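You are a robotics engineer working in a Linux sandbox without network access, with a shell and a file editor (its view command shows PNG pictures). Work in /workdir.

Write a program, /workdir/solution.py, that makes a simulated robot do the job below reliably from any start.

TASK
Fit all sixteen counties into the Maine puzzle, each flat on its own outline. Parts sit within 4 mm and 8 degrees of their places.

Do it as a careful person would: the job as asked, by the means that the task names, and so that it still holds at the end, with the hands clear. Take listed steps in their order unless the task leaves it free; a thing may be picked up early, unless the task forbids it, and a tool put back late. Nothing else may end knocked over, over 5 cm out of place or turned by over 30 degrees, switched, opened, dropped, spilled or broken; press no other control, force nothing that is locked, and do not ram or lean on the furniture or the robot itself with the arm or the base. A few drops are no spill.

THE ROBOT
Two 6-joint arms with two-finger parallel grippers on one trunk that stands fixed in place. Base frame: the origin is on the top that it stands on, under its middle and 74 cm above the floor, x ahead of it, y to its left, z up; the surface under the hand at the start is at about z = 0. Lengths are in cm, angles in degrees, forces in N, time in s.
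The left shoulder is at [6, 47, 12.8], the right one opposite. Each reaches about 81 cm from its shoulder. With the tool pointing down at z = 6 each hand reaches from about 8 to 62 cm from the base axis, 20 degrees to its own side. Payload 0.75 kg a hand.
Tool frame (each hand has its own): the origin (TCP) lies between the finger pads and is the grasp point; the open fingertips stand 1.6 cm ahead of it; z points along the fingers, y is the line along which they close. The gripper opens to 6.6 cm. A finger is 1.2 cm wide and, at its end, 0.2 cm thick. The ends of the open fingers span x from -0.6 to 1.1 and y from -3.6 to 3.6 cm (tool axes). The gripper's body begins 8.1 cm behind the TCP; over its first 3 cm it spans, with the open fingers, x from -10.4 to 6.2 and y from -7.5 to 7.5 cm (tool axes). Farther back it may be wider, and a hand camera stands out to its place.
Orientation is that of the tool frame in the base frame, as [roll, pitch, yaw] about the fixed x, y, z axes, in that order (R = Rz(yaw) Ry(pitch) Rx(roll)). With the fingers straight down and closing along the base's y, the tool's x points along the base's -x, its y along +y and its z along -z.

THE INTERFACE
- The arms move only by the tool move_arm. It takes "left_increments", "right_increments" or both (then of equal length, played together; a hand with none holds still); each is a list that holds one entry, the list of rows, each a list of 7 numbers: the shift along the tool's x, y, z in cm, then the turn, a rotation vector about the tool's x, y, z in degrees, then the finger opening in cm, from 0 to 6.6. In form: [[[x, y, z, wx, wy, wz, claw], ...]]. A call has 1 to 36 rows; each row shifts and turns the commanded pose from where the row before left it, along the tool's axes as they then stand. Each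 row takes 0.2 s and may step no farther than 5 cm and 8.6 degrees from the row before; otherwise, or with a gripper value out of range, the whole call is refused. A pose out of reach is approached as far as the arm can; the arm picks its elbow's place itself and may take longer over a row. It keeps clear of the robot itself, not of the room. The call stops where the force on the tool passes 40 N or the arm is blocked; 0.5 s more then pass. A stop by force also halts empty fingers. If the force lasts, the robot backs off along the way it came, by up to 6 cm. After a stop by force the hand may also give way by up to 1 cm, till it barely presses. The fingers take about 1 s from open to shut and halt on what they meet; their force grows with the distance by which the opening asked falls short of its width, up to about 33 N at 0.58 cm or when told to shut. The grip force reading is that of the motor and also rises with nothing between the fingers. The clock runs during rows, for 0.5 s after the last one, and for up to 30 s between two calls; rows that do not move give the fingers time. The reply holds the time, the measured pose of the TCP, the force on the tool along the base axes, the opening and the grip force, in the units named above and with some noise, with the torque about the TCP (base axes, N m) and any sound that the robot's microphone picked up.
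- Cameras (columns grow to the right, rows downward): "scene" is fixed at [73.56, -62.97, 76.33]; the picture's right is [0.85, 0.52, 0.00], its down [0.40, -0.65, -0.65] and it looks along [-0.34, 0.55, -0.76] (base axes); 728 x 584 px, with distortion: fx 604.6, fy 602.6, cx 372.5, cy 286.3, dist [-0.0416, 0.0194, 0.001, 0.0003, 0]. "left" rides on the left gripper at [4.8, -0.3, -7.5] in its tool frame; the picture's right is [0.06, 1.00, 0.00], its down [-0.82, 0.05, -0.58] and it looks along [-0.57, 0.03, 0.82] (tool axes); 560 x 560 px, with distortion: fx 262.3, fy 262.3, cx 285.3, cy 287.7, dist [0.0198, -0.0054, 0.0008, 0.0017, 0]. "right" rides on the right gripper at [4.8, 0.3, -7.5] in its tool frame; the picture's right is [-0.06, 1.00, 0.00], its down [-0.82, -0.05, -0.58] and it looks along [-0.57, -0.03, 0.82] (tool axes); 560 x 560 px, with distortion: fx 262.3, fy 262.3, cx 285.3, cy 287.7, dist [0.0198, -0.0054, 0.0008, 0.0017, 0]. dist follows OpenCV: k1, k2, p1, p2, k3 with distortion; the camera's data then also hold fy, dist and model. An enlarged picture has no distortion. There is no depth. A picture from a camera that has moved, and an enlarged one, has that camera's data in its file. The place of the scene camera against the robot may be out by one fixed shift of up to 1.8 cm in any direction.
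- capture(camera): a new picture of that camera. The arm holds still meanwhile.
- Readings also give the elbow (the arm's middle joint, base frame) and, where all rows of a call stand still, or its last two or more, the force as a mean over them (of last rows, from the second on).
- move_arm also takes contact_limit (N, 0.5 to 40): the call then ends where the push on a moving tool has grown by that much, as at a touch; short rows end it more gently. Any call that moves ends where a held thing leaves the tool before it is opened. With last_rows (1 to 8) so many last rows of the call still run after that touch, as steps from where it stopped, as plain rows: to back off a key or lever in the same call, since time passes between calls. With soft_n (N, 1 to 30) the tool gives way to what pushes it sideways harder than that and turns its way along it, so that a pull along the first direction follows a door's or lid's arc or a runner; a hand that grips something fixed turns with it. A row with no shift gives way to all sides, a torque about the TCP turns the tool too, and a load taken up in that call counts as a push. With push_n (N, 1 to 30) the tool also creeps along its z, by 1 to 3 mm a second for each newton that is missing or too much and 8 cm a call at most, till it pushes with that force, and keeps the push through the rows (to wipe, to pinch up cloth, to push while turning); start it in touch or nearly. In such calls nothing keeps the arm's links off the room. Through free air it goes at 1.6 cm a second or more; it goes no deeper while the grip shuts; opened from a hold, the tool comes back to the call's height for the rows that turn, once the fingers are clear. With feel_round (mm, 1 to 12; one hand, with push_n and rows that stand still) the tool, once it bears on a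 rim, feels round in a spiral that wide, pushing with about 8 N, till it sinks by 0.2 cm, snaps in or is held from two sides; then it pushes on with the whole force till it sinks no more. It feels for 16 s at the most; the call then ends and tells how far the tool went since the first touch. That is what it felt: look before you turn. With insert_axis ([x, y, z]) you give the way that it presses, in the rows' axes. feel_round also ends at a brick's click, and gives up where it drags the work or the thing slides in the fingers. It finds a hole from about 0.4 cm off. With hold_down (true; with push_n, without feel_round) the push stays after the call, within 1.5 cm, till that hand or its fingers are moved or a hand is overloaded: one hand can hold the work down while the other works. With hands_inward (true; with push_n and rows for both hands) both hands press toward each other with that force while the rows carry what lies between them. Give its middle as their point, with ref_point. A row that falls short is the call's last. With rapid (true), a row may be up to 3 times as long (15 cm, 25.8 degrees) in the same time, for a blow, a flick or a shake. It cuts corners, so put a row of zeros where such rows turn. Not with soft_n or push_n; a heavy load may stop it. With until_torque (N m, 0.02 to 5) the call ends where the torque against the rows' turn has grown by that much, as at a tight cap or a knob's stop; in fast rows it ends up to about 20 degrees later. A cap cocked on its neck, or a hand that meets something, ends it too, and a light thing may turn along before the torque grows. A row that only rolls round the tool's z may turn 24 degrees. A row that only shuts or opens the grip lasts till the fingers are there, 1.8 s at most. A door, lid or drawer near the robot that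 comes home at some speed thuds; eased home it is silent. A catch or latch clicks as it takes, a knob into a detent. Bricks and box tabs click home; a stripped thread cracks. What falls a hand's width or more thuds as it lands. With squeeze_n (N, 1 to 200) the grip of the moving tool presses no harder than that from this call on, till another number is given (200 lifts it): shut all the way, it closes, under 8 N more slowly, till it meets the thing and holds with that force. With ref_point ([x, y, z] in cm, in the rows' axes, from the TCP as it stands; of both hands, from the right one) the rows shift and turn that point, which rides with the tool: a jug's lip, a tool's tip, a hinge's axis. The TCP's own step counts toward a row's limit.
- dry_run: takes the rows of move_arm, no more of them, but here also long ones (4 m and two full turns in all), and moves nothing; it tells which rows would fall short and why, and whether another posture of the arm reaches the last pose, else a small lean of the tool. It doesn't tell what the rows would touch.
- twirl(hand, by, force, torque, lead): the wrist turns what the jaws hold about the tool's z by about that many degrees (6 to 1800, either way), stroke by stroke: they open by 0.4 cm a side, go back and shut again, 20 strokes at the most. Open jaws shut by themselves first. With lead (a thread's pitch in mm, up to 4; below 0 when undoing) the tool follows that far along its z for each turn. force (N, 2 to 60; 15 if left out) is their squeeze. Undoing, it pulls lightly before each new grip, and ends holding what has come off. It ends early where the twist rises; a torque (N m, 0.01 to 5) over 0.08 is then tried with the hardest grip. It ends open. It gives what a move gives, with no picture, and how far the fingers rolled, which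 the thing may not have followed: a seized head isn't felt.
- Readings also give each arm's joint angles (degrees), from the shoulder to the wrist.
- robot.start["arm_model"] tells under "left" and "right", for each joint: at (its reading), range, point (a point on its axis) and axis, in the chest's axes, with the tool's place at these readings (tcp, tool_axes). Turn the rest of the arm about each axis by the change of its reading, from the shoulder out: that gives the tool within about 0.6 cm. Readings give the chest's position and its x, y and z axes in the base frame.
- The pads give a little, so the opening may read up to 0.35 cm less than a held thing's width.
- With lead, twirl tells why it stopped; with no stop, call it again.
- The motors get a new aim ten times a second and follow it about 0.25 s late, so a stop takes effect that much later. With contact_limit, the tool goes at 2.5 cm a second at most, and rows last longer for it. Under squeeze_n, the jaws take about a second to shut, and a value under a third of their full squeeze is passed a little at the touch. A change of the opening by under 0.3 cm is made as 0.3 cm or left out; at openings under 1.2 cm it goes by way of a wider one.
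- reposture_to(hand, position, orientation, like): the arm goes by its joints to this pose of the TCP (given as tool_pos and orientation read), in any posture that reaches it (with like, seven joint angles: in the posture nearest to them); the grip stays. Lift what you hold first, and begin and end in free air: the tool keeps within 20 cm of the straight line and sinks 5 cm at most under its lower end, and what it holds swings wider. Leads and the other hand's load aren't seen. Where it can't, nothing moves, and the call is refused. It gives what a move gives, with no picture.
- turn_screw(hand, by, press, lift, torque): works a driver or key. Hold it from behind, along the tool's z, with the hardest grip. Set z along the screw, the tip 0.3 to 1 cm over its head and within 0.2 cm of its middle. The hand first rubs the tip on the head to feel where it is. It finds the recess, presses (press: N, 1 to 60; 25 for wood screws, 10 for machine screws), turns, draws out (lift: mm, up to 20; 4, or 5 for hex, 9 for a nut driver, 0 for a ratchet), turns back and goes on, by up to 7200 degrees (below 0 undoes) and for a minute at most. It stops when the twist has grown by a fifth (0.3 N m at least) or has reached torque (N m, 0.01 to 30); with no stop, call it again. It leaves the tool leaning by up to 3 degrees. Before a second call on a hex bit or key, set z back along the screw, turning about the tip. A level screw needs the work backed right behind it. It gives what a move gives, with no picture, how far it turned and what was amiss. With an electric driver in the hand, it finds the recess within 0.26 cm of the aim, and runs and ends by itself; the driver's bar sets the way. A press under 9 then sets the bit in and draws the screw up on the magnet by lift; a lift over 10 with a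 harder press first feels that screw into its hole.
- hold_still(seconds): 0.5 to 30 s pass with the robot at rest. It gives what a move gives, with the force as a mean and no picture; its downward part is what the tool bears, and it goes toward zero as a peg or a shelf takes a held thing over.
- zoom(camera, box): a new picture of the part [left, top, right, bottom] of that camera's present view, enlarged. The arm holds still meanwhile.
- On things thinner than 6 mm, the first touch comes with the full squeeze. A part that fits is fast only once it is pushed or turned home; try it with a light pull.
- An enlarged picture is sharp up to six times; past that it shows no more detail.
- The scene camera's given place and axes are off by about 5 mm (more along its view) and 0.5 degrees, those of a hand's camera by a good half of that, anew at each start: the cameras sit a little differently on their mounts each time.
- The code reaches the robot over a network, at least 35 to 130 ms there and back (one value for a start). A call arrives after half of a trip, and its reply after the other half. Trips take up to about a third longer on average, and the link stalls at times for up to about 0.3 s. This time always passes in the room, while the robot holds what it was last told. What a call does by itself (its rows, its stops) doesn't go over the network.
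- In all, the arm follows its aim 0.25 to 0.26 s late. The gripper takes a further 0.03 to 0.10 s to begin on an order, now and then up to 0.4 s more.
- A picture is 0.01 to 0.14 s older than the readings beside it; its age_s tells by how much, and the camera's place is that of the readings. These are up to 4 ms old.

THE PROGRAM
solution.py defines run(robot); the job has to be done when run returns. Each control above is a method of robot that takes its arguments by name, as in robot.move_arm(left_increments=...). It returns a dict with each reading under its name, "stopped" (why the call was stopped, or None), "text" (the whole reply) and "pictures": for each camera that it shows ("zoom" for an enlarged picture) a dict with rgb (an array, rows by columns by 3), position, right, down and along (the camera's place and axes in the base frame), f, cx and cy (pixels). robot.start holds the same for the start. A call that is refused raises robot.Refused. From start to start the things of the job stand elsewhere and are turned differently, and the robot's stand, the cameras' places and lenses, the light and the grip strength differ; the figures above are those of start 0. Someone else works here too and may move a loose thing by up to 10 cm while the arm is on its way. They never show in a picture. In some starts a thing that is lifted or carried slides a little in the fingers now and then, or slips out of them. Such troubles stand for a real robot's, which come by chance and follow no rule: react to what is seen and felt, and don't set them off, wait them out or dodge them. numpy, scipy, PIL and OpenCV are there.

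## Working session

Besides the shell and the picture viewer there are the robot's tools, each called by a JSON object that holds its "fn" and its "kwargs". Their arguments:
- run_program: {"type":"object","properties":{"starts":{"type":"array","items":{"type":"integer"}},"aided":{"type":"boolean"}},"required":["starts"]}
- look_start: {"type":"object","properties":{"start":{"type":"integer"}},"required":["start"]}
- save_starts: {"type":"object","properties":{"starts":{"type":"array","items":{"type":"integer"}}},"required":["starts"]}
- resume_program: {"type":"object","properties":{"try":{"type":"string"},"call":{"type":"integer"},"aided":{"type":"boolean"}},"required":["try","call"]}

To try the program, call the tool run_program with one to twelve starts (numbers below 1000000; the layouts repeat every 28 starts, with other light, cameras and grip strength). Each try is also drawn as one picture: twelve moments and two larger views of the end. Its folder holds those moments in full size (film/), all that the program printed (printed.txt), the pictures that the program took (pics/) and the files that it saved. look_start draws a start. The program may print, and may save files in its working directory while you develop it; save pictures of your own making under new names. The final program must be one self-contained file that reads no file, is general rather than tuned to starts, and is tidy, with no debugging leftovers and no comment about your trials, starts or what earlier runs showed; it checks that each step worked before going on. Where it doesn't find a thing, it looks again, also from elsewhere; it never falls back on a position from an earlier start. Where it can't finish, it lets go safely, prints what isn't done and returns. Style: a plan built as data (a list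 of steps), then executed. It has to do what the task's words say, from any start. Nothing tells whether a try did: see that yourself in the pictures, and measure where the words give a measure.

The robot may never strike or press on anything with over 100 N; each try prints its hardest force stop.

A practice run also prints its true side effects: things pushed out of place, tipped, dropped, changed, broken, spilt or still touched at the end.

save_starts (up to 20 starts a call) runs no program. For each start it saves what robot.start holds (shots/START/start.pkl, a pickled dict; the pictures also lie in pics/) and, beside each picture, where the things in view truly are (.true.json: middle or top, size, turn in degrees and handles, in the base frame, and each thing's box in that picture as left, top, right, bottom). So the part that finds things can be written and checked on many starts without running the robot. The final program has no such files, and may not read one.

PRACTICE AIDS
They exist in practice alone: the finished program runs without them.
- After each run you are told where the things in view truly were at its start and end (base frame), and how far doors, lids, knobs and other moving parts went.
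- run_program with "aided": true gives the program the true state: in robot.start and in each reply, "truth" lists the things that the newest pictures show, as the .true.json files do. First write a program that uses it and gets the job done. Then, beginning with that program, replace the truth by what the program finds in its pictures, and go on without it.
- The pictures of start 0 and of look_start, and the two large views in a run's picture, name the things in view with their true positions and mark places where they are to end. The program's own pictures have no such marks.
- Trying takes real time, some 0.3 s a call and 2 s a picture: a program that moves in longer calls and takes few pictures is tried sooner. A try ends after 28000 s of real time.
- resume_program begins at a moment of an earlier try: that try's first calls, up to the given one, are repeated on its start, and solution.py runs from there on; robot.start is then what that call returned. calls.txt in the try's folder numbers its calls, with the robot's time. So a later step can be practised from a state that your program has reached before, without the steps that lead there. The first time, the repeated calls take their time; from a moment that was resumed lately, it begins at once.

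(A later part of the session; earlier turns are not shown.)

{"fn": "run_program", "kwargs": {"starts": [26,1001,1003,1005,1008]}}

```text
start 26: the program ran to its end; ended at 757 s after 628 calls; force stops 0; side effects: none; picture: runs/025_start26/film.png
truly, at the start (base frame, cm): puzzle frame middle [39.8, 1.4, 1.3], turned 90.0 degrees; aroostook piece middle [48.1, -27.6, 1.9], turned 76.0 degrees; somerset piece middle [41.7, 42.3, 1.9], turned 11.0 degrees; piscataquis piece middle [27.4, -20.0, 1.9], turned -16.0 degrees; penobscot piece middle [38.8, 21.1, 1.9], turned -88.0 degrees; washington piece middle [25.9, -33.1, 1.9], turned -78.0 degrees; oxford piece middle [27.1, 24.7, 1.9], turned 172.0 degrees; franklin piece middle [35.4, -40.7, 1.9], turned -171.0 degrees; hancock piece middle [27.3, 36.9, 1.9], turned -134.0 degrees; kennebec piece middle [52.9, -35.5, 1.9], turned 56.0 degrees; waldo piece middle [14.6, 34.9, 1.3], turned -177.0 degrees; cumberland piece middle [36.1, -17.6, 1.9], turned -4.0 degrees; york piece middle [56.1, 33.2, 1.9], turned -128.0 degrees; androscoggin piece middle [49.1, -15.6, 1.9], turned 160.0 degrees; lincoln piece middle [47.4, 28.5, 1.9], turned 176.0 degrees; sagadahoc piece middle [35.2, -31.0, 1.9], turned 95.0 degrees
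truly, at the end (base frame, cm): puzzle frame middle [39.8, 1.4, 1.3], turned 90.0 degrees; aroostook piece middle [31.1, 1.8, 2.6], turned 90.0 degrees; somerset piece middle [37.1, -3.3, 2.6], turned 90.0 degrees; piscataquis piece middle [35.8, 0.2, 2.6], turned 90.0 degrees; penobscot piece middle [37.8, 3.7, 2.6], turned 90.0 degrees; washington piece middle [41.1, 8.9, 2.6], turned 90.0 degrees; oxford piece middle [44.7, -7.6, 2.6], turned 90.0 degrees; franklin piece middle [41.2, -5.6, 2.6], turned 91.0 degrees; hancock piece middle [43.2, 5.2, 2.6], turned 90.0 degrees; kennebec piece middle [45.7, -2.1, 2.6], turned 90.0 degrees; waldo piece middle [44.6, 1.5, 2.6], turned 90.0 degrees; cumberland piece middle [50.4, -5.4, 2.6], turned 90.0 degrees; york piece middle [52.5, -7.1, 2.6], turned 90.0 degrees; androscoggin piece middle [46.9, -4.8, 2.6], turned 90.0 degrees; lincoln piece middle [48.6, 0.2, 2.6], turned 90.0 degrees; sagadahoc piece middle [49.7, -2.4, 2.6], turned 89.0 degrees
All sixteen counties are in place.

start 1001: the program ran to its end; ended at 1007 s after 779 calls; force stops 0; side effects: none; picture: runs/025_start1001/film.png
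truly, at the start (base frame, cm): puzzle frame middle [48.9, 6.4, 1.3], turned 91.0 degrees; aroostook piece middle [57.5, -22.5, 1.9], turned 77.0 degrees; somerset piece middle [52.4, 43.7, 1.9], turned 63.0 degrees; piscataquis piece middle [42.7, -10.3, 1.9], turned -86.0 degrees; penobscot piece middle [50.3, 27.4, 1.9], turned 114.0 degrees; washington piece middle [32.6, -27.1, 1.9], turned 4.0 degrees; oxford piece middle [41.1, 35.7, 1.9], turned 93.0 degrees; franklin piece middle [52.0, -33.6, 1.9], turned 65.0 degrees; hancock piece middle [38.0, 41.8, 1.9], turned 89.0 degrees; kennebec piece middle [62.6, -33.1, 1.9], turned -93.0 degrees; waldo piece middle [29.9, 43.2, 1.6], turned 20.0 degrees; cumberland piece middle [53.1, -10.0, 1.9], turned 58.0 degrees; york piece middle [59.4, 34.6, 1.9], turned 54.0 degrees; androscoggin piece middle [62.0, -11.9, 1.9], turned 96.0 degrees; lincoln piece middle [65.4, 25.4, 1.9], turned -147.0 degrees; sagadahoc piece middle [39.4, -35.3, 1.9], turned -78.0 degrees
truly, at the end (base frame, cm): puzzle frame middle [48.9, 6.4, 1.3], turned 91.0 degrees; aroostook piece middle [40.3, 6.8, 2.6], turned 91.0 degrees; somerset piece middle [46.2, 1.8, 2.6], turned 90.0 degrees; piscataquis piece middle [45.0, 5.2, 2.6], turned 91.0 degrees; penobscot piece middle [46.9, 8.7, 2.6], turned 91.0 degrees; washington piece middle [50.1, 14.0, 2.6], turned 91.0 degrees; oxford piece middle [53.9, -2.6, 2.6], turned 91.0 degrees; franklin piece middle [50.3, -0.6, 2.6], turned 91.0 degrees; hancock piece middle [52.4, 10.3, 2.6], turned 91.0 degrees; kennebec piece middle [54.8, 2.8, 2.6], turned 90.0 degrees; waldo piece middle [54.0, 6.4, 2.6], turned 91.0 degrees; cumberland piece middle [59.5, -0.3, 2.6], turned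 91.0 degrees; york piece middle [61.7, -2.0, 2.6], turned 91.0 degrees; androscoggin piece middle [56.2, 0.2, 2.6], turned 89.0 degrees; lincoln piece middle [57.8, 5.1, 2.6], turned 91.0 degrees; sagadahoc piece middle [58.9, 2.6, 2.6], turned 90.0 degrees
All sixteen counties are in place.

start 1003: the program ran to its end; ended at 2165 s after 1660 calls; force stops 0; side effects: none; picture: runs/025_start1003/film.png
truly, at the start (base frame, cm): puzzle frame middle [43.4, 2.5, 1.3], turned 92.0 degrees; aroostook piece middle [52.8, -26.2, 1.9], turned 78.0 degrees; somerset piece middle [48.7, 35.8, 1.9], turned 5.0 degrees; piscataquis piece middle [38.0, -18.3, 1.9], turned -45.0 degrees; penobscot piece middle [43.7, 21.1, 1.9], turned 92.0 degrees; washington piece middle [30.0, -31.7, 1.9], turned 23.0 degrees; oxford piece middle [23.5, 27.7, 1.7], turned -140.0 degrees; franklin piece middle [47.6, -37.4, 1.9], turned 66.0 degrees; hancock piece middle [31.6, 37.6, 1.9], turned 91.0 degrees; kennebec piece middle [61.2, -38.2, 1.9], turned -5.0 degrees; waldo piece middle [31.8, 29.2, 1.9], turned -119.0 degrees; cumberland piece middle [47.7, -15.1, 1.9], turned 94.0 degrees; york piece middle [57.6, 35.5, 1.9], turned 43.0 degrees; androscoggin piece middle [56.8, -14.7, 1.9], turned -155.0 degrees; lincoln piece middle [58.2, 20.5, 1.9], turned -163.0 degrees; sagadahoc piece middle [38.6, -39.2, 1.9], turned 101.0 degrees
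truly, at the end (base frame, cm): puzzle frame middle [45.8, 0.5, 1.3], turned 92.0 degrees; aroostook piece middle [37.2, 0.6, 2.6], turned 92.0 degrees; somerset piece middle [43.6, -4.5, 2.6], turned 91.0 degrees; piscataquis piece middle [42.1, -1.1, 2.6], turned 91.0 degrees; penobscot piece middle [43.8, 2.5, 2.6], turned 91.0 degrees; washington piece middle [47.0, 7.9, 2.6], turned 91.0 degrees; oxford piece middle [51.2, -8.4, 2.6], turned 92.0 degrees; franklin piece middle [47.5, -6.7, 2.6], turned 91.0 degrees; hancock piece middle [49.3, 4.3, 2.6], turned 91.0 degrees; kennebec piece middle [52.0, -3.1, 2.6], turned 91.0 degrees; waldo piece middle [50.6, 0.7, 2.6], turned 91.0 degrees; cumberland piece middle [56.5, -6.0, 2.6], turned 91.0 degrees; york piece middle [58.8, -7.7, 2.6], turned 92.0 degrees; androscoggin piece middle [53.2, -5.6, 2.6], turned 91.0 degrees; lincoln piece middle [54.7, -0.7, 2.6], turned 93.0 degrees; sagadahoc piece middle [55.9, -3.1, 2.6], turned 92.0 degrees
fit Aroostook: the piece slipped out
fit Piscataquis: Penobscot is gone
fit Knox: Knox lies otherwise than it did
fit Lincoln: Lincoln is not where it should be
fit Lincoln: Lincoln is not where it should be
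fit Sagadahoc: Lincoln is not where it should be
fit Sagadahoc: Lincoln is not where it should be
fit Lincoln: Lincoln is gone
fit Lincoln: out of reach
fit Knox: Knox lies otherwise than it did
fit Knox: Knox does not go in
fit Knox: Lincoln is gone
fit Knox: Knox is gone
fit Lincoln: Lincoln is gone
fit Lincoln: no hand can take Lincoln where it lies
fit Lincoln: no hand can take Lincoln where it lies
fit Lincoln: no hand can take Lincoln where it lies
Not in place: Knox, Lincoln

start 1005: the program ran to its end; ended at 1234 s after 893 calls; force stops 0; side effects: none; picture: runs/025_start1005/film.png
truly, at the start (base frame, cm): puzzle frame middle [50.1, 2.2, 1.3], turned 90.0 degrees; aroostook piece middle [58.5, -26.8, 1.9], turned 76.0 degrees; somerset piece middle [50.2, 45.4, 1.9], turned -13.0 degrees; piscataquis piece middle [41.1, -18.0, 1.9], turned -54.0 degrees; penobscot piece middle [51.7, 23.1, 1.9], turned 114.0 degrees; washington piece middle [41.1, -31.4, 1.9], turned 125.0 degrees; oxford piece middle [36.8, 32.7, 1.9], turned -167.0 degrees; franklin piece middle [52.9, -37.8, 1.9], turned 64.0 degrees; hancock piece middle [24.4, 27.7, 1.3], turned 2.0 degrees; kennebec piece middle [65.7, -37.9, 1.9], turned -159.0 degrees; waldo piece middle [19.7, 38.1, 1.3], turned 110.0 degrees; cumberland piece middle [53.7, -15.6, 1.9], turned 92.0 degrees; york piece middle [64.2, 35.9, 1.9], turned 145.0 degrees; androscoggin piece middle [65.4, -15.5, 1.9], turned 32.0 degrees; lincoln piece middle [65.6, 22.1, 1.9], turned 140.0 degrees; sagadahoc piece middle [38.8, -39.1, 1.9], turned -89.0 degrees
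truly, at the end (base frame, cm): puzzle frame middle [50.2, 2.2, 1.3], turned 90.0 degrees; aroostook piece middle [41.6, 2.7, 2.6], turned 90.0 degrees; somerset piece middle [47.5, -2.4, 2.6], turned 90.0 degrees; piscataquis piece middle [46.2, 1.0, 2.6], turned 90.0 degrees; penobscot piece middle [48.2, 4.5, 2.6], turned 90.0 degrees; washington piece middle [51.5, 9.7, 2.6], turned 90.0 degrees; oxford piece middle [55.1, -6.8, 2.6], turned 90.0 degrees; franklin piece middle [51.6, -4.8, 2.6], turned 90.0 degrees; hancock piece middle [53.7, 6.0, 2.6], turned 90.0 degrees; kennebec piece middle [56.1, -1.2, 2.6], turned 89.0 degrees; waldo piece middle [55.0, 2.4, 2.6], turned 90.0 degrees; cumberland piece middle [60.7, -4.6, 2.6], turned 90.0 degrees; york piece middle [62.9, -6.2, 2.6], turned 90.0 degrees; androscoggin piece middle [57.5, -4.1, 2.6], turned 90.0 degrees; lincoln piece middle [59.0, 1.0, 2.6], turned 91.0 degrees; sagadahoc piece middle [60.1, -1.7, 2.6], turned 91.0 degrees
fit York: York is gone
fit York: York is gone
fit York: York is gone
fit Lincoln: Lincoln is gone
fit Lincoln: Lincoln is not where it should be
fit Lincoln: Lincoln is gone
All sixteen counties are in place.

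start 1008: the program ran to its end; ended at 907 s after 704 calls; force stops 0; side effects: none; picture: runs/025_start1008/film.png
truly, at the start (base frame, cm): puzzle frame middle [43.4, 2.9, 1.3], turned 89.0 degrees; aroostook piece middle [51.1, -26.3, 1.9], turned 75.0 degrees; somerset piece middle [48.9, 43.9, 1.9], turned 161.0 degrees; piscataquis piece middle [35.5, -18.9, 1.9], turned 103.0 degrees; penobscot piece middle [46.6, 26.8, 1.9], turned 26.0 degrees; washington piece middle [33.6, -30.4, 1.9], turned 124.0 degrees; oxford piece middle [27.2, 35.8, 1.9], turned 178.0 degrees; franklin piece middle [45.2, -37.1, 1.9], turned 63.0 degrees; hancock piece middle [33.7, 38.7, 1.9], turned 87.0 degrees; kennebec piece middle [57.7, -40.2, 1.9], turned -172.0 degrees; waldo piece middle [32.9, 31.8, 1.9], turned 173.0 degrees; cumberland piece middle [46.6, -14.9, 1.9], turned 91.0 degrees; york piece middle [59.7, 24.6, 1.9], turned -41.0 degrees; androscoggin piece middle [54.2, -14.7, 1.9], turned 121.0 degrees; lincoln piece middle [60.1, 37.7, 1.9], turned -100.0 degrees; sagadahoc piece middle [36.0, -38.4, 1.9], turned 98.0 degrees
truly, at the end (base frame, cm): puzzle frame middle [43.5, 3.0, 1.3], turned 89.0 degrees; aroostook piece middle [34.9, 3.7, 2.6], turned 89.0 degrees; somerset piece middle [40.7, -1.5, 2.6], turned 88.0 degrees; piscataquis piece middle [39.5, 1.9, 2.6], turned 89.0 degrees; penobscot piece middle [41.6, 5.3, 2.6], turned 89.0 degrees; washington piece middle [45.0, 10.5, 2.6], turned 89.0 degrees; oxford piece middle [48.3, -6.1, 2.6], turned 89.0 degrees; franklin piece middle [44.7, -4.0, 2.6], turned 89.0 degrees; hancock piece middle [47.1, 6.8, 2.6], turned 89.0 degrees; kennebec piece middle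 [49.3, -0.6, 2.6], turned 90.0 degrees; waldo piece middle [48.3, 3.1, 2.6], turned 89.0 degrees; cumberland piece middle [53.9, -4.0, 2.6], turned 89.0 degrees; york piece middle [56.0, -5.8, 2.6], turned 89.0 degrees; androscoggin piece middle [50.6, -3.3, 2.6], turned 89.0 degrees; lincoln piece middle [52.3, 1.6, 2.6], turned 89.0 degrees; sagadahoc piece middle [53.4, -0.9, 2.6], turned 89.0 degrees
All sixteen counties are in place.
```

```bash
cd /workdir && ls runs | tail -8 && cat digest.py && grep -n "=====\|SETBACK\|STEP" runs/025_start1003/log.txt | head -120
```

```text
022_start1007
022_start1008
022_start26
025_start1001
025_start1003
025_start1005
025_start1008
025_start26
import sys,re,glob
for pat in sys.argv[1:]:
  for d in sorted(glob.glob(f'runs/{pat}*')):
    try: L=open(f'{d}/log.txt').read().splitlines()
    except OSError: continue
    out=[]; n=0; last=0
    for l in L:
        if '=====' in l: n+=1
        if 'STOP' in l or 'SETBACK' in l or 'BIAS' in l or '] room' in l: out.append('\n    '+l[:170]+'\n  ')
        m=re.match(r'\[(\d+)\] STEP (\w+) (?:(\w+) )?(True|False) (\d+)',l)
        if m and (int(m[1])>last or m[4]=='False'):
            out.append(f"{m[3][:4] if m[2]=='fit' else m[2][:4]}{'' if m[4]=='True' else ':FAIL'}{'x%d'%n if n>1 else ''}+{int(m[1])-last}"); n=0; last=int(m[1])
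    print(d[5:],' '.join(out),'total',last)
1:[2] STEP park True 4 
2:[8] STEP find_frame True 4 
4:[10] STEP balance right True 8 
22:[38] STEP calibrate right True 57 
24:[41] STEP balance left True 62 
42:[67] STEP calibrate left True 109 
108:[124] STEP survey True 264 
109:[124] ===== York left lean 10 cost 5.2 [0.  6.  1.35 0.  0. ] 
118:[138] ===== York right lean 28 cost 2.2 False 
156:[169] STEP fit York True 326 
157:[169] ===== Oxford left lean 42 cost 3.5 False 
212:[206] STEP fit Oxford True 366 
213:[206] ===== Cumberland right lean 28 cost 2.5 False 
256:[239] STEP fit Cumberland True 403 
257:[239] ===== Aroostook right lean 20 cost 1.1 False 
265:[248] SETBACK fit Aroostook the piece slipped out 
269:[255] ===== Aroostook right lean 20 cost 1.1 False 
306:[284] STEP fit Aroostook True 458 
307:[284] ===== Washington right lean 35 cost 2.8 False 
343:[312] STEP fit Washington True 488 
344:[312] ===== Hancock left lean 20 cost 1.2 False 
404:[354] STEP fit Hancock True 536 
405:[354] ===== Penobscot left lean 10 cost 1.0 False 
455:[389] STEP fit Penobscot True 568 
457:[389] ===== Penobscot left lean 20 cost 1.1 False 
460:[394] SETBACK fit Piscataquis Penobscot is gone 
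461:[394] ===== Piscataquis right lean 10 cost 1.0 False 
558:[461] STEP fit Piscataquis True 655 
559:[461] ===== Somerset left lean 28 cost 1.6 False 
609:[500] STEP fit Somerset True 706 
610:[500] ===== Waldo left lean 28 cost 1.8 False 
677:[542] STEP fit Waldo True 751 
678:[542] ===== Knox left lean 20 cost 5.0 [18.  6.  0.6 90.  0. ] 
681:[546] SETBACK fit Knox Knox lies otherwise than it did 
682:[546] ===== Knox left lean 28 cost 2.7 False 
725:[575] STEP fit Knox True 792 
726:[575] ===== Lincoln left lean 10 cost 6.3 [ 0. 21. 0. 60. 0.] 
735:[589] ===== Lincoln right lean 35 cost 3.3 False 
757:[606] SETBACK fit Lincoln Lincoln is not where it should be 
758:[610] ===== Lincoln right lean 42 cost 3.7 False 
780:[627] SETBACK fit Lincoln Lincoln is not where it should be 
781:[631] ===== Lincoln right lean 35 cost 4.3 False 
820:[657] STEP fit Lincoln True 893 
822:[657] ===== Lincoln right lean 42 cost 4.0 False 
839:[670] SETBACK fit Sagadahoc Lincoln is not where it should be 
841:[674] ===== Lincoln right lean 42 cost 4.2 False 
858:[686] SETBACK fit Sagadahoc Lincoln is not where it should be 
859:[690] ===== Sagadahoc right lean 28 cost 2.6 False 
921:[730] STEP fit Sagadahoc True 976 
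922:[730] ===== Androscoggin right lean 28 cost 2.8 False 
993:[776] STEP fit Androscoggin True 1033 
994:[776] ===== Kennebec right lean 28 cost 2.0 False 
1064:[818] STEP fit Kennebec True 1072 
1065:[818] ===== Franklin right lean 10 cost 1.1 False 
1142:[859] STEP fit Franklin True 1110 
1172:[875] STEP review True 1117 
1174:[875] ===== York right lean 28 cost 2.6 False 
1208:[901] STEP fit York True 1144 
1209:[901] STEP fit Oxford True 1144 
1210:[901] STEP fit Cumberland True 1144 
1211:[901] STEP fit Aroostook True 1144 
1212:[901] STEP fit Washington True 1144 
1213:[901] STEP fit Hancock True 1144 
1215:[901] ===== Piscataquis right lean 20 cost 1.1 False 
1242:[917] ===== Piscataquis right lean 20 cost 1.1 False 
1290:[952] ===== Penobscot left lean 20 cost 1.2 False 
1328:[972] STEP fit Penobscot True 1225 
1329:[972] STEP fit Piscataquis True 1225 
1330:[972] STEP fit Somerset True 1225 
1331:[972] STEP fit Waldo True 1225 
1332:[972] STEP fit Knox True 1225 
1334:[972] ===== Kennebec right lean 28 cost 1.8 False 
1373:[991] ===== Sagadahoc right lean 35 cost 2.6 False 
1420:[1018] ===== Lincoln left lean 28 cost 7.5 False 
1423:[1022] SETBACK fit Lincoln Lincoln is gone 
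1425:[1022] ===== Kennebec right lean 28 cost 1.8 False 
1459:[1042] ===== Waldo left lean 28 cost 2.0 False 
1498:[1068] ===== Lincoln right lean 20 cost 7.5 [-24.  6.  0.6 -90.  0. ] 
1501:[1071] SETBACK fit Lincoln out of reach 
1503:[1071] ===== Waldo left lean 28 cost 2.0 False 
1546:[1097] ===== Waldo left lean 28 cost 2.0 False 
1589:[1123] ===== Lincoln right lean 35 cost 3.8 False 
1656:[1170] STEP fit Lincoln True 1474 
1657:[1170] STEP fit Sagadahoc True 1474 
1658:[1170] STEP fit Androscoggin True 1474 
1659:[1170] STEP fit Kennebec True 1474 
1660:[1170] STEP fit Franklin True 1474 
1680:[1188] STEP review True 1480 
1681:[1188] ===== York right lean 28 cost 2.5 False 
1717:[1217] STEP fit York True 1512 
1719:[1217] ===== York right lean 28 cost 2.8 False 
1758:[1251] ===== Oxford right lean 20 cost 1.2 False 
1814:[1284] STEP fit Oxford True 1582 
1815:[1284] STEP fit Cumberland True 1582 
1817:[1284] ===== Piscataquis right lean 10 cost 1.1 False 
1853:[1307] ===== Penobscot left lean 20 cost 1.2 False 
1896:[1338] ===== Aroostook left lean 10 cost 0.7 False 
1943:[1373] STEP fit Aroostook True 1670 
1945:[1373] ===== Hancock left lean 20 cost 1.4 False 
1975:[1391] ===== Penobscot left lean 20 cost 1.2 False 
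2001:[1411] ===== Washington left lean 10 cost 0.9 False 
2027:[1434] STEP fit Washington True 1725 
2028:[1434] STEP fit Hancock True 1725 
2029:[1434] STEP fit Penobscot True 1725 
2030:[1434] STEP fit Piscataquis True 1725 
2031:[1434] STEP fit Somerset True 1725 
2032:[1434] STEP fit Waldo True 1725 
2034:[1434] ===== Waldo left lean 28 cost 2.0 False 
2066:[1456] ===== Knox left lean 35 cost 2.4 False 
2069:[1461] SETBACK fit Knox Knox lies otherwise than it did 
2070:[1461] ===== Knox left lean 35 cost 2.9 False 
2231:[1552] SETBACK fit Knox Knox does not go in 
2233:[1556] ===== Lincoln right lean 28 cost 11.1 [-24.  6.  0.6 -90.  0. ] 
2236:[1560] SETBACK fit Knox Lincoln is gone 
2237:[1560] ===== Knox left lean 35 cost 3.0 False 
2240:[1564] SETBACK fit Knox Knox is gone 
2241:[1564] STEP fit Knox False 1884 
2267:[1587] ===== Lincoln right lean 35 cost 10.8 [-24.  6.  0.6 -90.  0. ] 
2270:[1590] SETBACK fit Lincoln Lincoln is gone 
2296:[1613] ===== Lincoln right lean 55 cost inf False 
```

View /workdir/runs/025_start1003/film.png

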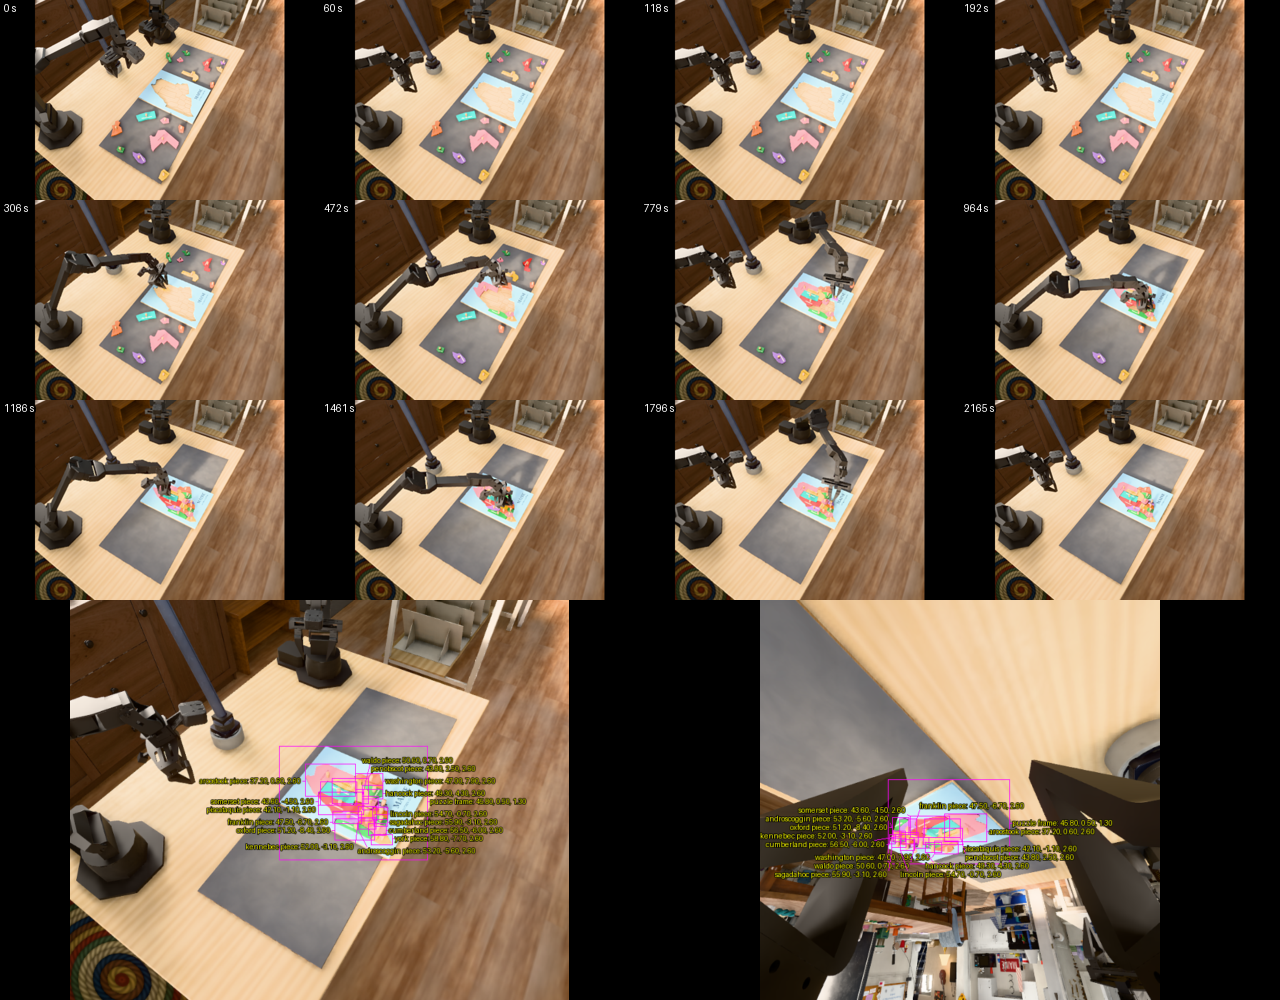

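```bash
cd /workdir && L=runs/025_start1003/log.txt; sed -n '3,6p;405,460p' $L | grep -v "   e " | cut -c1-200; echo ...; sed -n '678,858p' $L | grep -v "   e " | cut -c1-200
```

```text
[10] balance right  <1>
[10] STEP balance right True 8 
[10] gains [0.88 1.  1.09] [0.95 1.  1.03] 
[13] track 676 0.87 [-0.03 0.01 0.02] 
[354] ===== Penobscot left lean 10 cost 1.0 False 
[358] identify Penobscot left (158, 0.94, array([18.29, -1.82,  0.72, -0.61,  1.46]))  <119>
[360] resight Penobscot 136 0.99 [-0.27 3.61 -0.48 0.03 0.03 0.07]  <120>
[363] at grasp [-0.04 -0.41 -0.05 0.02 0.05 -0.04] 
[364] width 0.92 
[366] resight Penobscot 105 0.88 [ 1.94 1.34 0.69 0.01 -0.03 -0.18]  <121>
[367] track 343 0.87 [0.02 0.02 0.03] 
[369] frame 235 0.88 [ 0.  -0.01 -0.01] 
[369]       flat Oxford 97 0.53 [-0.74 -0.07 -0.03] [ 0.76 -0.09 -0.02] 
[369]       flat Hancock 57 0.58 [0.36 0.1 0.06] [-0.37 0.1  0.05] 
[370] camera 203 0.89 [-0.12 0.12 0.01 0.04 -0.11 0.24] elbow 48 
[370] piece 2 224 0.72 vs goal [-0.6 -1.63 -0.05 -0.93 -0.25 0.95] change [-0.84 -1.73 -0.26 -0.  -0.02 0.26]  <122>
[370]  <123>
[370] way in [-0.25 0. ] 0.13 
[376] hover [-0.1 -0.42 -0.23 0.  0.04 0.01] 
[377] lowered [-0.47 -0.21 -0.  0.06 -0.  0.01] 
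[378] frame 233 0.87 [-0. 0. 0.] 
[378]       flat Oxford 91 0.49 [-0.73 -0.07 -0.03] [ 0.78 -0.09 -0.02] 
[379] camera 184 0.87 [-0.04 0.05 0.08 0.  -0.05 0.04] elbow 54 
[379] piece 2 243 0.75 vs goal [ 0.22 0.46 -0.09 -0.33 -0.01 0.11] change [-0.33 0.25 -0.05 0.01 -0.01 0.07]  <124>
[379]  <125>
[384] frame 234 0.88 [-0.  0.  -0.01] 
[384]       flat Oxford 84 0.49 [-0.71 -0.07 -0.02] [ 0.79 -0.08 -0.01] 
[384]       flat Aroostook 227 0.96 [ 0.35 0.05 -0.02] [0.22 0.04 0. ] 
[384]       flat Washington 93 0.99 [ 0.25 -0.03 -0.08] [0.2 0.  0.03] 
[384]       flat Hancock 56 0.69 [ 0.81 0.06 -0.02] [ 0.27 0.08 -0.02] 
[385] camera 163 0.8 [-0.04 0.08 0.11 -0.01 -0.05 0.04] elbow 54 
[385] piece 2 256 0.81 vs goal [-0.15 0.75 -0.42 -0.02 0.01 0.16] change [-0.54 1.2 -0.18 -0.01 -0.02 0.05]  <126>
[385]  <127>
[388] frame 241 0.89 [ 0. -0. -0.] 
[388]       flat Oxford 83 0.48 [-0.72 -0.07 -0.02] [ 0.78 -0.08 -0.01] 
[389] camera 284 0.87 [-0.  0.07 0.11 -0.02 -0.02 0.02] elbow 51 
[389] piece 2 310 0.81 vs goal [ 0.03 2.11 -0.44 0.  0.1 -0.03] change [ 0.18 1.37 -0.02 0.02 0.09 -0.19]  <128>
[389]  <129>
[389] STEP fit Penobscot True 568 
[389] room 0.056 {'Aroostook': np.float64(0.016), 'Penobscot': np.float64(0.062)} 
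[389] ===== Penobscot left lean 20 cost 1.1 False 
[394] identify Penobscot left (98, 0.56, array([ 0.33, -1.35,  1.27, -0.13,  1.13]))  <130>
[394]    askew (117, 0.68, array([ 0.29, -1.32,  1.23,  0.45,  6.82])) 
[394] SETBACK fit Piscataquis Penobscot is gone 
...
[542] ===== Knox left lean 20 cost 5.0 [18.  6.  0.6 90.  0. ] 
[546] identify Knox left (59, 0.89, array([ 38.85, -14.96,   0.58, 173.9 ,   3.67]))  <176>
[546]    askew (59, 0.89, array([ 38.87, -14.97,   0.6 , 174.06,   3.38])) 
[546] SETBACK fit Knox Knox lies otherwise than it did 
[546] ===== Knox left lean 28 cost 2.7 False 
[550] identify Knox left (77, 1.0, array([ 38.85, -15.03,   0.61, 174.73,   1.12]))  <177>
[552] resight Knox 62 1.0 [ 0.09 0.31 -0.03 -0.01 -0.01 -0.03]  <178>
[554] at grasp [ 0.03 -0.24 -0.06 0.04 -0.06 -0.01] 
[555] width 0.94 
[558] resight Knox 15 1.0 [-0.17 -0.13 0.14 0.01 0.03 -0.11]  <179>
[559] resight Knox 15 1.0 [-0.16 -0.13 0.15 0.01 0.04 -0.1 ]  <180>
[560] track 162 0.81 [0.  0.  0.02] 
[563] frame 60 0.88 [ 0.09 -0.  -0.01] 
[563]       flat Oxford 84 0.54 [-0.84 0.24 0. ] [-0.04 0.16 -0.02] 
[563]       flat Washington 52 0.91 [-0.46 0.31 -0.03] [-0.47 0.33 0.08] 
[563]       flat Hancock 57 0.84 [0.19 0.18 0.04] [ 0.12 0.38 -0.1 ] 
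[564] camera 242 0.51 [-0.08 0.26 0.03 -0.06 -0.05 0.04] elbow 38 
[564] piece 2 58 0.94 vs goal [ 0.09 1.81 0.28 -0.97 -0.34 0.99] change [-0.13 1.18 0.42 0.  -0.01 0.04]  <181>
[564]  <182>
[564] way in [-0.9 -0.4] 0.19 
[564] hover [-0.09 -1.81 -0.28 0.07 -0.07 -0.04] 
[565] lowered [ 0.29 -1.15 0.19 -0.06 0.08 -0.03] 
[566] frame 61 0.92 [ 0.07 -0.01 -0.01] 
[566]       flat Oxford 84 0.53 [-0.85 0.23 -0.01] [-0.05 0.16 -0.03] 
[567] camera 251 0.59 [ 0.05 0.19 0.02 -0.05 -0.02 0.04] elbow 38 
[567] piece 2 58 0.92 vs goal [-0.11 2.63 0.16 -0.87 -0.47 0.11] change [ 0.01 1.37 0.35 -0.02 0.04 0.03]  <183>
[567]  <184>
[570] frame 62 0.9 [ 0.1 -0.01 -0.01] 
[570]       flat Oxford 86 0.53 [-0.85 0.23 -0. ] [-0.05 0.15 -0.02] 
[570]       flat Waldo 40 0.7 [1.47 0.11 0.13] [-1.1  0.03 -0.02] 
[571] camera 288 0.71 [ 0.  0.19 0.05 -0.05 -0.02 0.05] elbow 38 
[571] piece 2 54 0.89 vs goal [ 1.45 0.94 0.39 -0.04 0.06 0.07] change [ 0.25 0.35 0.2 -0.01 0.04 0.06]  <185>
[571]  <186>
[574] frame 62 0.86 [ 0.1 -0.01 -0.01] 
[574]       flat Oxford 86 0.53 [-0.85 0.23 -0. ] [-0.05 0.15 -0.02] 
[575] camera 404 0.65 [ 0.01 0.27 0.09 -0.07 -0.01 0.03] elbow 34 
[575] piece 2 100 0.99 vs goal [ 0.81 2.93 -0.13 -0.11 -0.03 -0.02] change [-0.63 1.99 -0.55 -0.07 -0.09 -0.09]  <187>
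[575]  <188>
[575] STEP fit Knox True 792 
[575] ===== Lincoln left lean 10 cost 6.3 [ 0. 21. 0. 60. 0.] 
[579] identify Lincoln left (94, 1.0, array([ 17.43, -15.59,   0.66, 104.68,   2.23]))  <189>
[581] resight Lincoln 90 0.96 [-2.88 0.23 0.05 -0.01 -0.03 -0.11]  <190>
[582] at grasp [ 0.23 0.02 0.08 -0.07 0.  0.12] 
[583] width 0.94 
[585] resight Lincoln 35 1.0 [ 2.43 -0.66 -0.17 0.03 -0.03 0.14]  <191>
[589] ===== Lincoln right lean 35 cost 3.3 False 
[593] identify Lincoln right (70, 1.0, array([-0.15, 20.95,  0.03, 60.04,  0.18]))  <192>
[595] resight Lincoln 58 0.94 [-0.33 -0.16 -0.08 -0.  0.  -0. ]  <193>
[596] at grasp [-0.18 -0.29 -0.08 -0.05 0.04 0.07] 
[597] width 0.94 
[599] resight Lincoln 18 1.0 [-0.04 0.62 -0.5  0.04 -0.04 -0.11]  <194>
[600] resight Lincoln 18 1.06 [-0.03 0.6 -0.52 0.04 -0.04 -0.1 ]  <195>
[601] track 73 0.84 [ 0.01 0.31 -0.01] 
[605] frame 37 0.82 [ 0.01 -0.03 -0. ] 
[605]       flat Oxford 40 0.74 [ 0.6 -0.07 -0.02] [ 1.4 -0.14 -0.05] 
[605]       flat Cumberland 32 1.0 [ 0.03 -0.3  0.01] [ 0.41 0.07 -0.03] 
[606] camera 236 0.8 [ 0.05 -0.09 -0.08 -0.06 -0.3  0.05] elbow 48 
[606] piece 2 14 0.82 vs goal [ 0.56 -0.07 0.09 -0.73 0.08 0.88] change [-0.03 0.25 -0.19 0.06 -0.04 -0.09]  <196>
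[606] piece 2 15 0.88 vs goal [ 0.57 -0.19 -0.07 -0.72 -0.02 0.94] change [-0.02 0.12 -0.35 0.07 -0.14 -0.02]  <197>
[606] piece 1 14 0.82 vs goal [ 0.56 -0.07 0.09 -0.73 0.08 0.88] change [-0.03 0.25 -0.19 0.06 -0.04 -0.09]  <198>
[606] piece 1 15 0.88 vs goal [ 0.57 -0.19 -0.07 -0.72 -0.02 0.94] change [-0.02 0.12 -0.35 0.07 -0.14 -0.02]  <199>
[606]  <200>
[606] SETBACK fit Lincoln Lincoln is not where it should be 
[610] ===== Lincoln right lean 42 cost 3.7 False 
[614] identify Lincoln right (51, 0.81, array([-0.04, 20.7 , -0.08, 60.37,  2.8 ]))  <201>
[614]    askew (71, 1.0, array([-0.11, 20.76,  0.14, 63.58, 15.57])) 
[616] resight Lincoln 39 0.76 [-0.25 2.08 1.32 0.  -0.05 -0.3 ]  <202>
[617] at grasp [ 0.04 -0.22 0.39 0.07 0.1 -0.15] 
[618] width 0.95 
[620] resight Lincoln 7 1.0 [ 0.03 0.75 -1.42 0.22 0.01 0.03]  <203>
[621] resight Lincoln 7 1.0 [ 0.03 0.75 -1.37 0.22 0.01 0.03]  <204>
[622] track 109 0.91 [-0.01 0.  -0.01] 
[626] frame 37 0.95 [ 0.01 -0.04 0.01] 
[626]       flat Oxford 18 0.95 [-0.35 -0.1  0.04] [ 1.06 -0.24 -0.01] 
[627] camera 225 0.7 [-0.3  0.53 0.09 -0.22 -0.4  0.1 ] elbow 50 
[627] piece 2 6 1.0 vs goal [-0.25 0.43 -0.84 -0.41 0.03 1.14] change [ 0.03 0.37 -0.78 0.24 0.02 0.03]  <205>
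[627] piece 2 6 1.0 vs goal [-0.25 0.43 -0.84 -0.41 0.03 1.14] change [ 0.02 0.37 -0.78 0.24 0.02 0.03]  <206>
[627] piece 1 6 1.0 vs goal [-0.25 0.43 -0.84 -0.41 0.03 1.14] change [ 0.03 0.37 -0.78 0.24 0.02 0.03]  <207>
[627] piece 1 6 1.0 vs goal [-0.25 0.43 -0.84 -0.41 0.03 1.14] change [ 0.02 0.37 -0.78 0.24 0.02 0.03]  <208>
[627]  <209>
[627] SETBACK fit Lincoln Lincoln is not where it should be 
[631] ===== Lincoln right lean 35 cost 4.3 False 
[635] identify Lincoln right (60, 1.0, array([ 0.3 , 20.23, -0.15, 63.56,  1.02]))  <210>
[637] resight Lincoln 63 1.0 [-0.19 -0.3  0.33 0.02 -0.04 0.15]  <211>
[638] at grasp [-0.15 -0.1  0.21 0.12 -0.02 0.15] 
[639] width 0.94 
[641] resight Lincoln 23 1.0 [ 0.01 0.64 -0.53 -0.01 -0.04 -0.1 ]  <212>
[642] track 74 0.84 [-0. -0. -0.] 
[645] frame 35 0.83 [ 0.  -0.03 0.01] 
[645]       flat Oxford 40 0.69 [ 1.07 -0.09 0.01] [ 2.47 -0.23 -0.04] 
[646] camera 234 0.79 [-0.02 -0.08 -0.06 -0.09 -0.31 0.03] elbow 50 
[646] piece 2 21 1.0 vs goal [-0.52 0.77 0.94 -0.62 0.2  1.13] change [-0.08 0.22 0.8  0.02 0.04 -0.03]  <213>
[646]  <214>
[646] way in [-1.  0.1] 0.3 
[647] hover [ 0.27 -1.51 -0.13 -0.07 -0.03 0.09] 
[648] lowered [ 0.27 -1.46 0.17 0.02 -0.11 0.03] 
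[649] frame 33 0.79 [ 0.  -0.03 -0.01] 
[649]       flat Oxford 40 0.8 [ 0.51 -0.04 -0. ] [ 2.98 -0.28 -0.05] 
[650] camera 261 0.84 [-0.  0.02 -0.05 -0.11 -0.3  0.03] elbow 51 
[650] piece 2 19 0.83 vs goal [-0.26 1.75 -0.81 -0.57 0.41 0.03] change [ 0.04 0.28 -0.69 0.12 0.23 -0.01]  <215>
[650] piece 2 20 1.0 vs goal [-0.2  1.37 -0.83 -1.02 0.18 -0.07] change [ 0.1 -0.1 -0.71 -0.32 -0.01 -0.12]  <216>
[650]  <217>
[652] frame 38 0.86 [ 0.01 -0.04 0.01] 
[653] camera 215 0.79 [-0.06 -0.07 0.03 -0.08 -0.31 0.04] elbow 51 
[653] piece 2 11 0.48 vs goal [-0.83 -1.43 0.09 0.17 0.09 0.05] change [-0.05 -0.09 0.4 -0.11 0.08 -0.03]  <218>
[653] piece 2 21 1.0 vs goal [-0.84 -1.78 0.14 -0.03 -0.  0.08] change [-0.06 -0.44 0.44 -0.31 -0.01 0.01]  <219>
[653]  <220>
[656] frame 41 0.84 [ 0.01 -0.03 -0.01] 
[656]       flat Oxford 49 0.68 [-0.57 0.05 -0.02] [ 2.71 -0.24 -0.06] 
[657] camera 124 0.36 [-0.08 -0.03 0.01 -0.01 -0.04 0.02] elbow 49 
[657] piece 2 38 1.0 vs goal [-0.66 -1.39 -0.42 -0.29 -0.11 -0.22] change [ 0.17 0.4 -0.55 -0.27 -0.1 -0.3 ]  <221>
[657]  <222>
[657] STEP fit Lincoln True 893 
[657] room 0.027 {'Cumberland': np.float64(0.04), 'Lincoln': np.float64(0.164)} 
[657] ===== Lincoln right lean 42 cost 4.0 False 
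[661] identify Lincoln right (52, 1.0, array([ -3.35, -11.38,   1.29,   0.24,   2.81]))  <223>
[664] resight Lincoln 56 1.02 [ 0.5  0.99 -0.22 -0.03 -0.01 -0.04]  <224>
[667] at grasp [-0.02 0.45 -0.45 0.02 0.07 -0.05] 
[668] width 0.95 
[669] frame 37 0.95 [ 0.  -0.03 -0.01] 
[670] camera 210 0.74 [-0.04 -0.12 0.03 -0.05 -0.31 0.05] elbow 39 
[670] piece 2 7 1.0 vs goal [ 2.13 3.43 -0.4 -0.07 -0.14 -0.13] change [ 0.03 0.03 -0.53 0.02 0.  0. ]  <225>
[670] piece 2 7 1.0 vs goal [ 2.13 3.43 -0.39 -0.07 -0.14 -0.13] change [ 0.03 0.03 -0.52 0.02 0.  0. ]  <226>
[670] piece 1 7 1.0 vs goal [ 2.13 3.43 -0.4 -0.07 -0.14 -0.13] change [ 0.03 0.03 -0.53 0.02 0.  0. ]  <227>
[670] piece 1 7 1.0 vs goal [ 2.13 3.43 -0.39 -0.07 -0.14 -0.13] change [ 0.03 0.03 -0.52 0.02 0.  0. ]  <228>
[670]  <229>
[670] SETBACK fit Sagadahoc Lincoln is not where it should be 
[674] room 0.049 {'Cumberland': np.float64(0.041), 'Lincoln': np.float64(0.142)} 
[674] ===== Lincoln right lean 42 cost 4.2 False 
[678] identify Lincoln right (63, 1.02, array([ -3.24, -11.49,   1.05,  -1.47,   2.19]))  <230>
[681] resight Lincoln 52 1.0 [ 0.44 0.15 -0.24 -0.  -0.01 0.08]  <231>
[683] at grasp [-0.38 0.11 -0.24 0.05 -0.08 0.05] 
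[684] width 0.95 
[685] frame 39 0.93 [ 0.01 -0.03 -0.01] 
[685]       flat Oxford 17 0.94 [-0.41 -0.1  0.04] [ 2.3 -0.34 -0.03] 
[686] camera 197 0.73 [-0.06 -0.06 0.12 -0.07 -0.29 0.07] elbow 48 
[686] piece 2 6 1.0 vs goal [-0.88 1.77 -1.32 -0.02 -0.16 -0.26] change [-0.01 -0.11 0.36 -0.07 -0.  -0.01]  <232>
[686] piece 2 6 1.0 vs goal [-0.88 1.77 -1.32 -0.02 -0.16 -0.26] change [-0.01 -0.11 0.36 -0.07 -0.  -0.01]  <233>
[686] piece 1 6 1.0 vs goal [-0.88 1.77 -1.32 -0.02 -0.16 -0.26] change [-0.01 -0.11 0.36 -0.07 -0.  -0.01]  <234>
[686] piece 1 6 1.0 vs goal [-0.88 1.77 -1.32 -0.02 -0.16 -0.26] change [-0.01 -0.11 0.36 -0.07 -0.  -0.01]  <235>
[686]  <236>
[686] SETBACK fit Sagadahoc Lincoln is not where it should be 
```

```bash
cd /workdir && L=runs/025_start1003/log.txt; grep "review" $L | cut -c1-160 | head -60; cat show2.py; python digest.py 025_start26 025_start1001 025_start1005 025_start1008 | head -60
```

```text
[862] review York 0.62 False False [-0.14 -0.03 -0.13] 
[863] review Oxford 0.98 True True [-0.14 -0.11 -0.04] 
[864] review Cumberland 1.0 True True [ 0.36 -0.06 -0.13] 
[865] review Aroostook 0.97 True True [-0.4  0.05 0.03] 
[866] review Washington 0.99 True True [-0.28 0.06 0.01] 
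[867] review Hancock 0.92 True True [ 0.39 0.11 -0.04] 
[868] review Piscataquis 0.98 True True [-0.02 0.12 0.09] 
[869] review Somerset 0.79 True True [-0.42 0.06 0.16] 
[870] review Waldo 1.01 True True [-0.57 -0.09 0.02] 
[871] review Knox 0.76 True True [-2.01 -0.03 0.04] 
[872] review Sagadahoc 0.97 True True [-0.42 -0.07 -0.1 ] 
[873] review Androscoggin 1.0 True True [-0.94 -0.16 -0.19] 
[874] review Kennebec 0.96 True True [-0.68 -0.03 0. ] 
[875] review Franklin 0.87 True True [-0.96 0.02 -0.14] 
[875] STEP review True 1117 
[1173] review York 0.74 True False [ 0.05 0.18 -0.25] 
[1174] review Oxford 0.57 False False [-0.02 0.06 0.01] 
[1175] review Cumberland 1.01 True True [-0.22 0.11 -0.04] 
[1176] review Aroostook 0.99 True False [-0.09 0.3  0.06] 
[1177] review Washington 0.99 True False [-0.16 0.38 0.04] 
[1178] review Hancock 0.94 True False [ 0.51 0.43 -0.04] 
[1179] review Penobscot 1.0 True True [-0.22 0.25 0.05] 
[1180] review Piscataquis 1.0 True False [-0.96 0.31 0.03] 
[1181] review Somerset 0.82 True True [-1.14 0.26 0. ] 
[1182] review Waldo 1.01 True True [-0.52 0.15 -0.03] 
[1183] review Knox 1.0 True False [-0.88 0.31 -0.03] 
[1184] review Lincoln 1.0 True True [-0.66 0.11 0.02] 
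[1185] review Sagadahoc 0.98 True True [-1.11 0.05 -0.12] 
[1186] review Androscoggin 1.0 True True [-0.33 0.14 -0.03] 
[1187] review Kennebec 0.99 True True [-0.03 0.09 -0.12] 
[1188] review Franklin 0.99 True True [-1.33 0.2  0.1 ] 
[1188] STEP review True 1480 
import sys,cv2,numpy as np,glob
n=int(sys.argv[1]); w=int(sys.argv[2]); ims=[]
for spec in sys.argv[3:]:
    run,i=spec.split(':'); 
    path=glob.glob(f'runs/{run.replace("s","_start")}/pics/{int(i[1:]):03d}_*.png')[0] if i[0]=='p' else f'runs/{run.replace("s","_start")}/dbg/{int(i):03d}.jpg'
    im=cv2.imread(path); h=im.shape[0]*w//im.shape[1]; im=cv2.resize(im,(w,h),interpolation=cv2.INTER_AREA); im=np.pad(im,((0,w-h),(0,0),(0,0))); cv2.putText(im,spec,(4,16),0,.5,(0,255,255),2); ims.append(im)
ims+=[ims[0]*0]*(-len(ims)%n)
cv2.imwrite('view/a.png',np.vstack([np.hstack(ims[i:i+n]) for i in range(0,len(ims),n)]))
025_start26 park+2 find+6 bala+2 cali+26 bala+3 cali+26 surv+19 York+30 Oxfo+39 Cumb+32 Aroo+27 Wash+28 Hanc+41 Peno+39 Pisc+33 Some+31 Wald+28 Knox+34 Linc+32 Saga+28 Andr+39 Kenn+23 Fran+23 revi+18 revi+17 park+2 total 628
025_start1001 park+2 find+6 bala+2 cali+26 bala+3 cali+26 surv+21 Yorkx2+45 Oxfo+32 Cumb+41 Aroo+29 Washx2+42 Hanc+32 Peno+33 Piscx2+54 Some+30 Wald+31 Knox+40 Lincx2+53 Saga+34 Andr+30 Kennx2+54 Fran+30 revi+18 
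    [714] room 0.027 {'Kennebec': np.float64(0.07)} 
   Waldx2+45 revi+18 park+2 total 779
025_start1005 park+2 find+6 bala+2 cali+26 bala+3 cali+26 surv+32 
    [116] SETBACK fit York York is gone 
   
    [123] SETBACK fit York York is gone 
   
    [130] SETBACK fit York York is gone 
   Yorkx5+65 Oxfox2+50 Cumb+32 Aroo+39 Washx2+51 Hanc+39 Peno+37 Pisc+32 Some+35 Waldx2+75 Knox+43 
    [615] SETBACK fit Lincoln Lincoln is gone 
   
    [646] SETBACK fit Lincoln Lincoln is not where it should be 
   
    [655] SETBACK fit Lincoln Lincoln is gone 
   Lincx5+94 Saga+26 Andr+31 
    [746] room 0.044 {'Somerset': np.float64(0.004), 'Lincoln': np.float64(0.117)} 
   Kennx3+81 Fran+29 revi+18 revi+17 park+2 total 893
025_start1008 park+2 find+6 bala+2 cali+26 bala+3 cali+26 surv+21 Yorkx2+45 Oxfo+31 Cumb+29 Aroo+29 Wash+36 Hanc+39 Peno+38 Pisc+36 Some+30 Wald+28 Knox+41 Linc+56 Saga+35 Andr+36 Kenn+44 Fran+28 revi+18 revi+17 park+2 total 704
```

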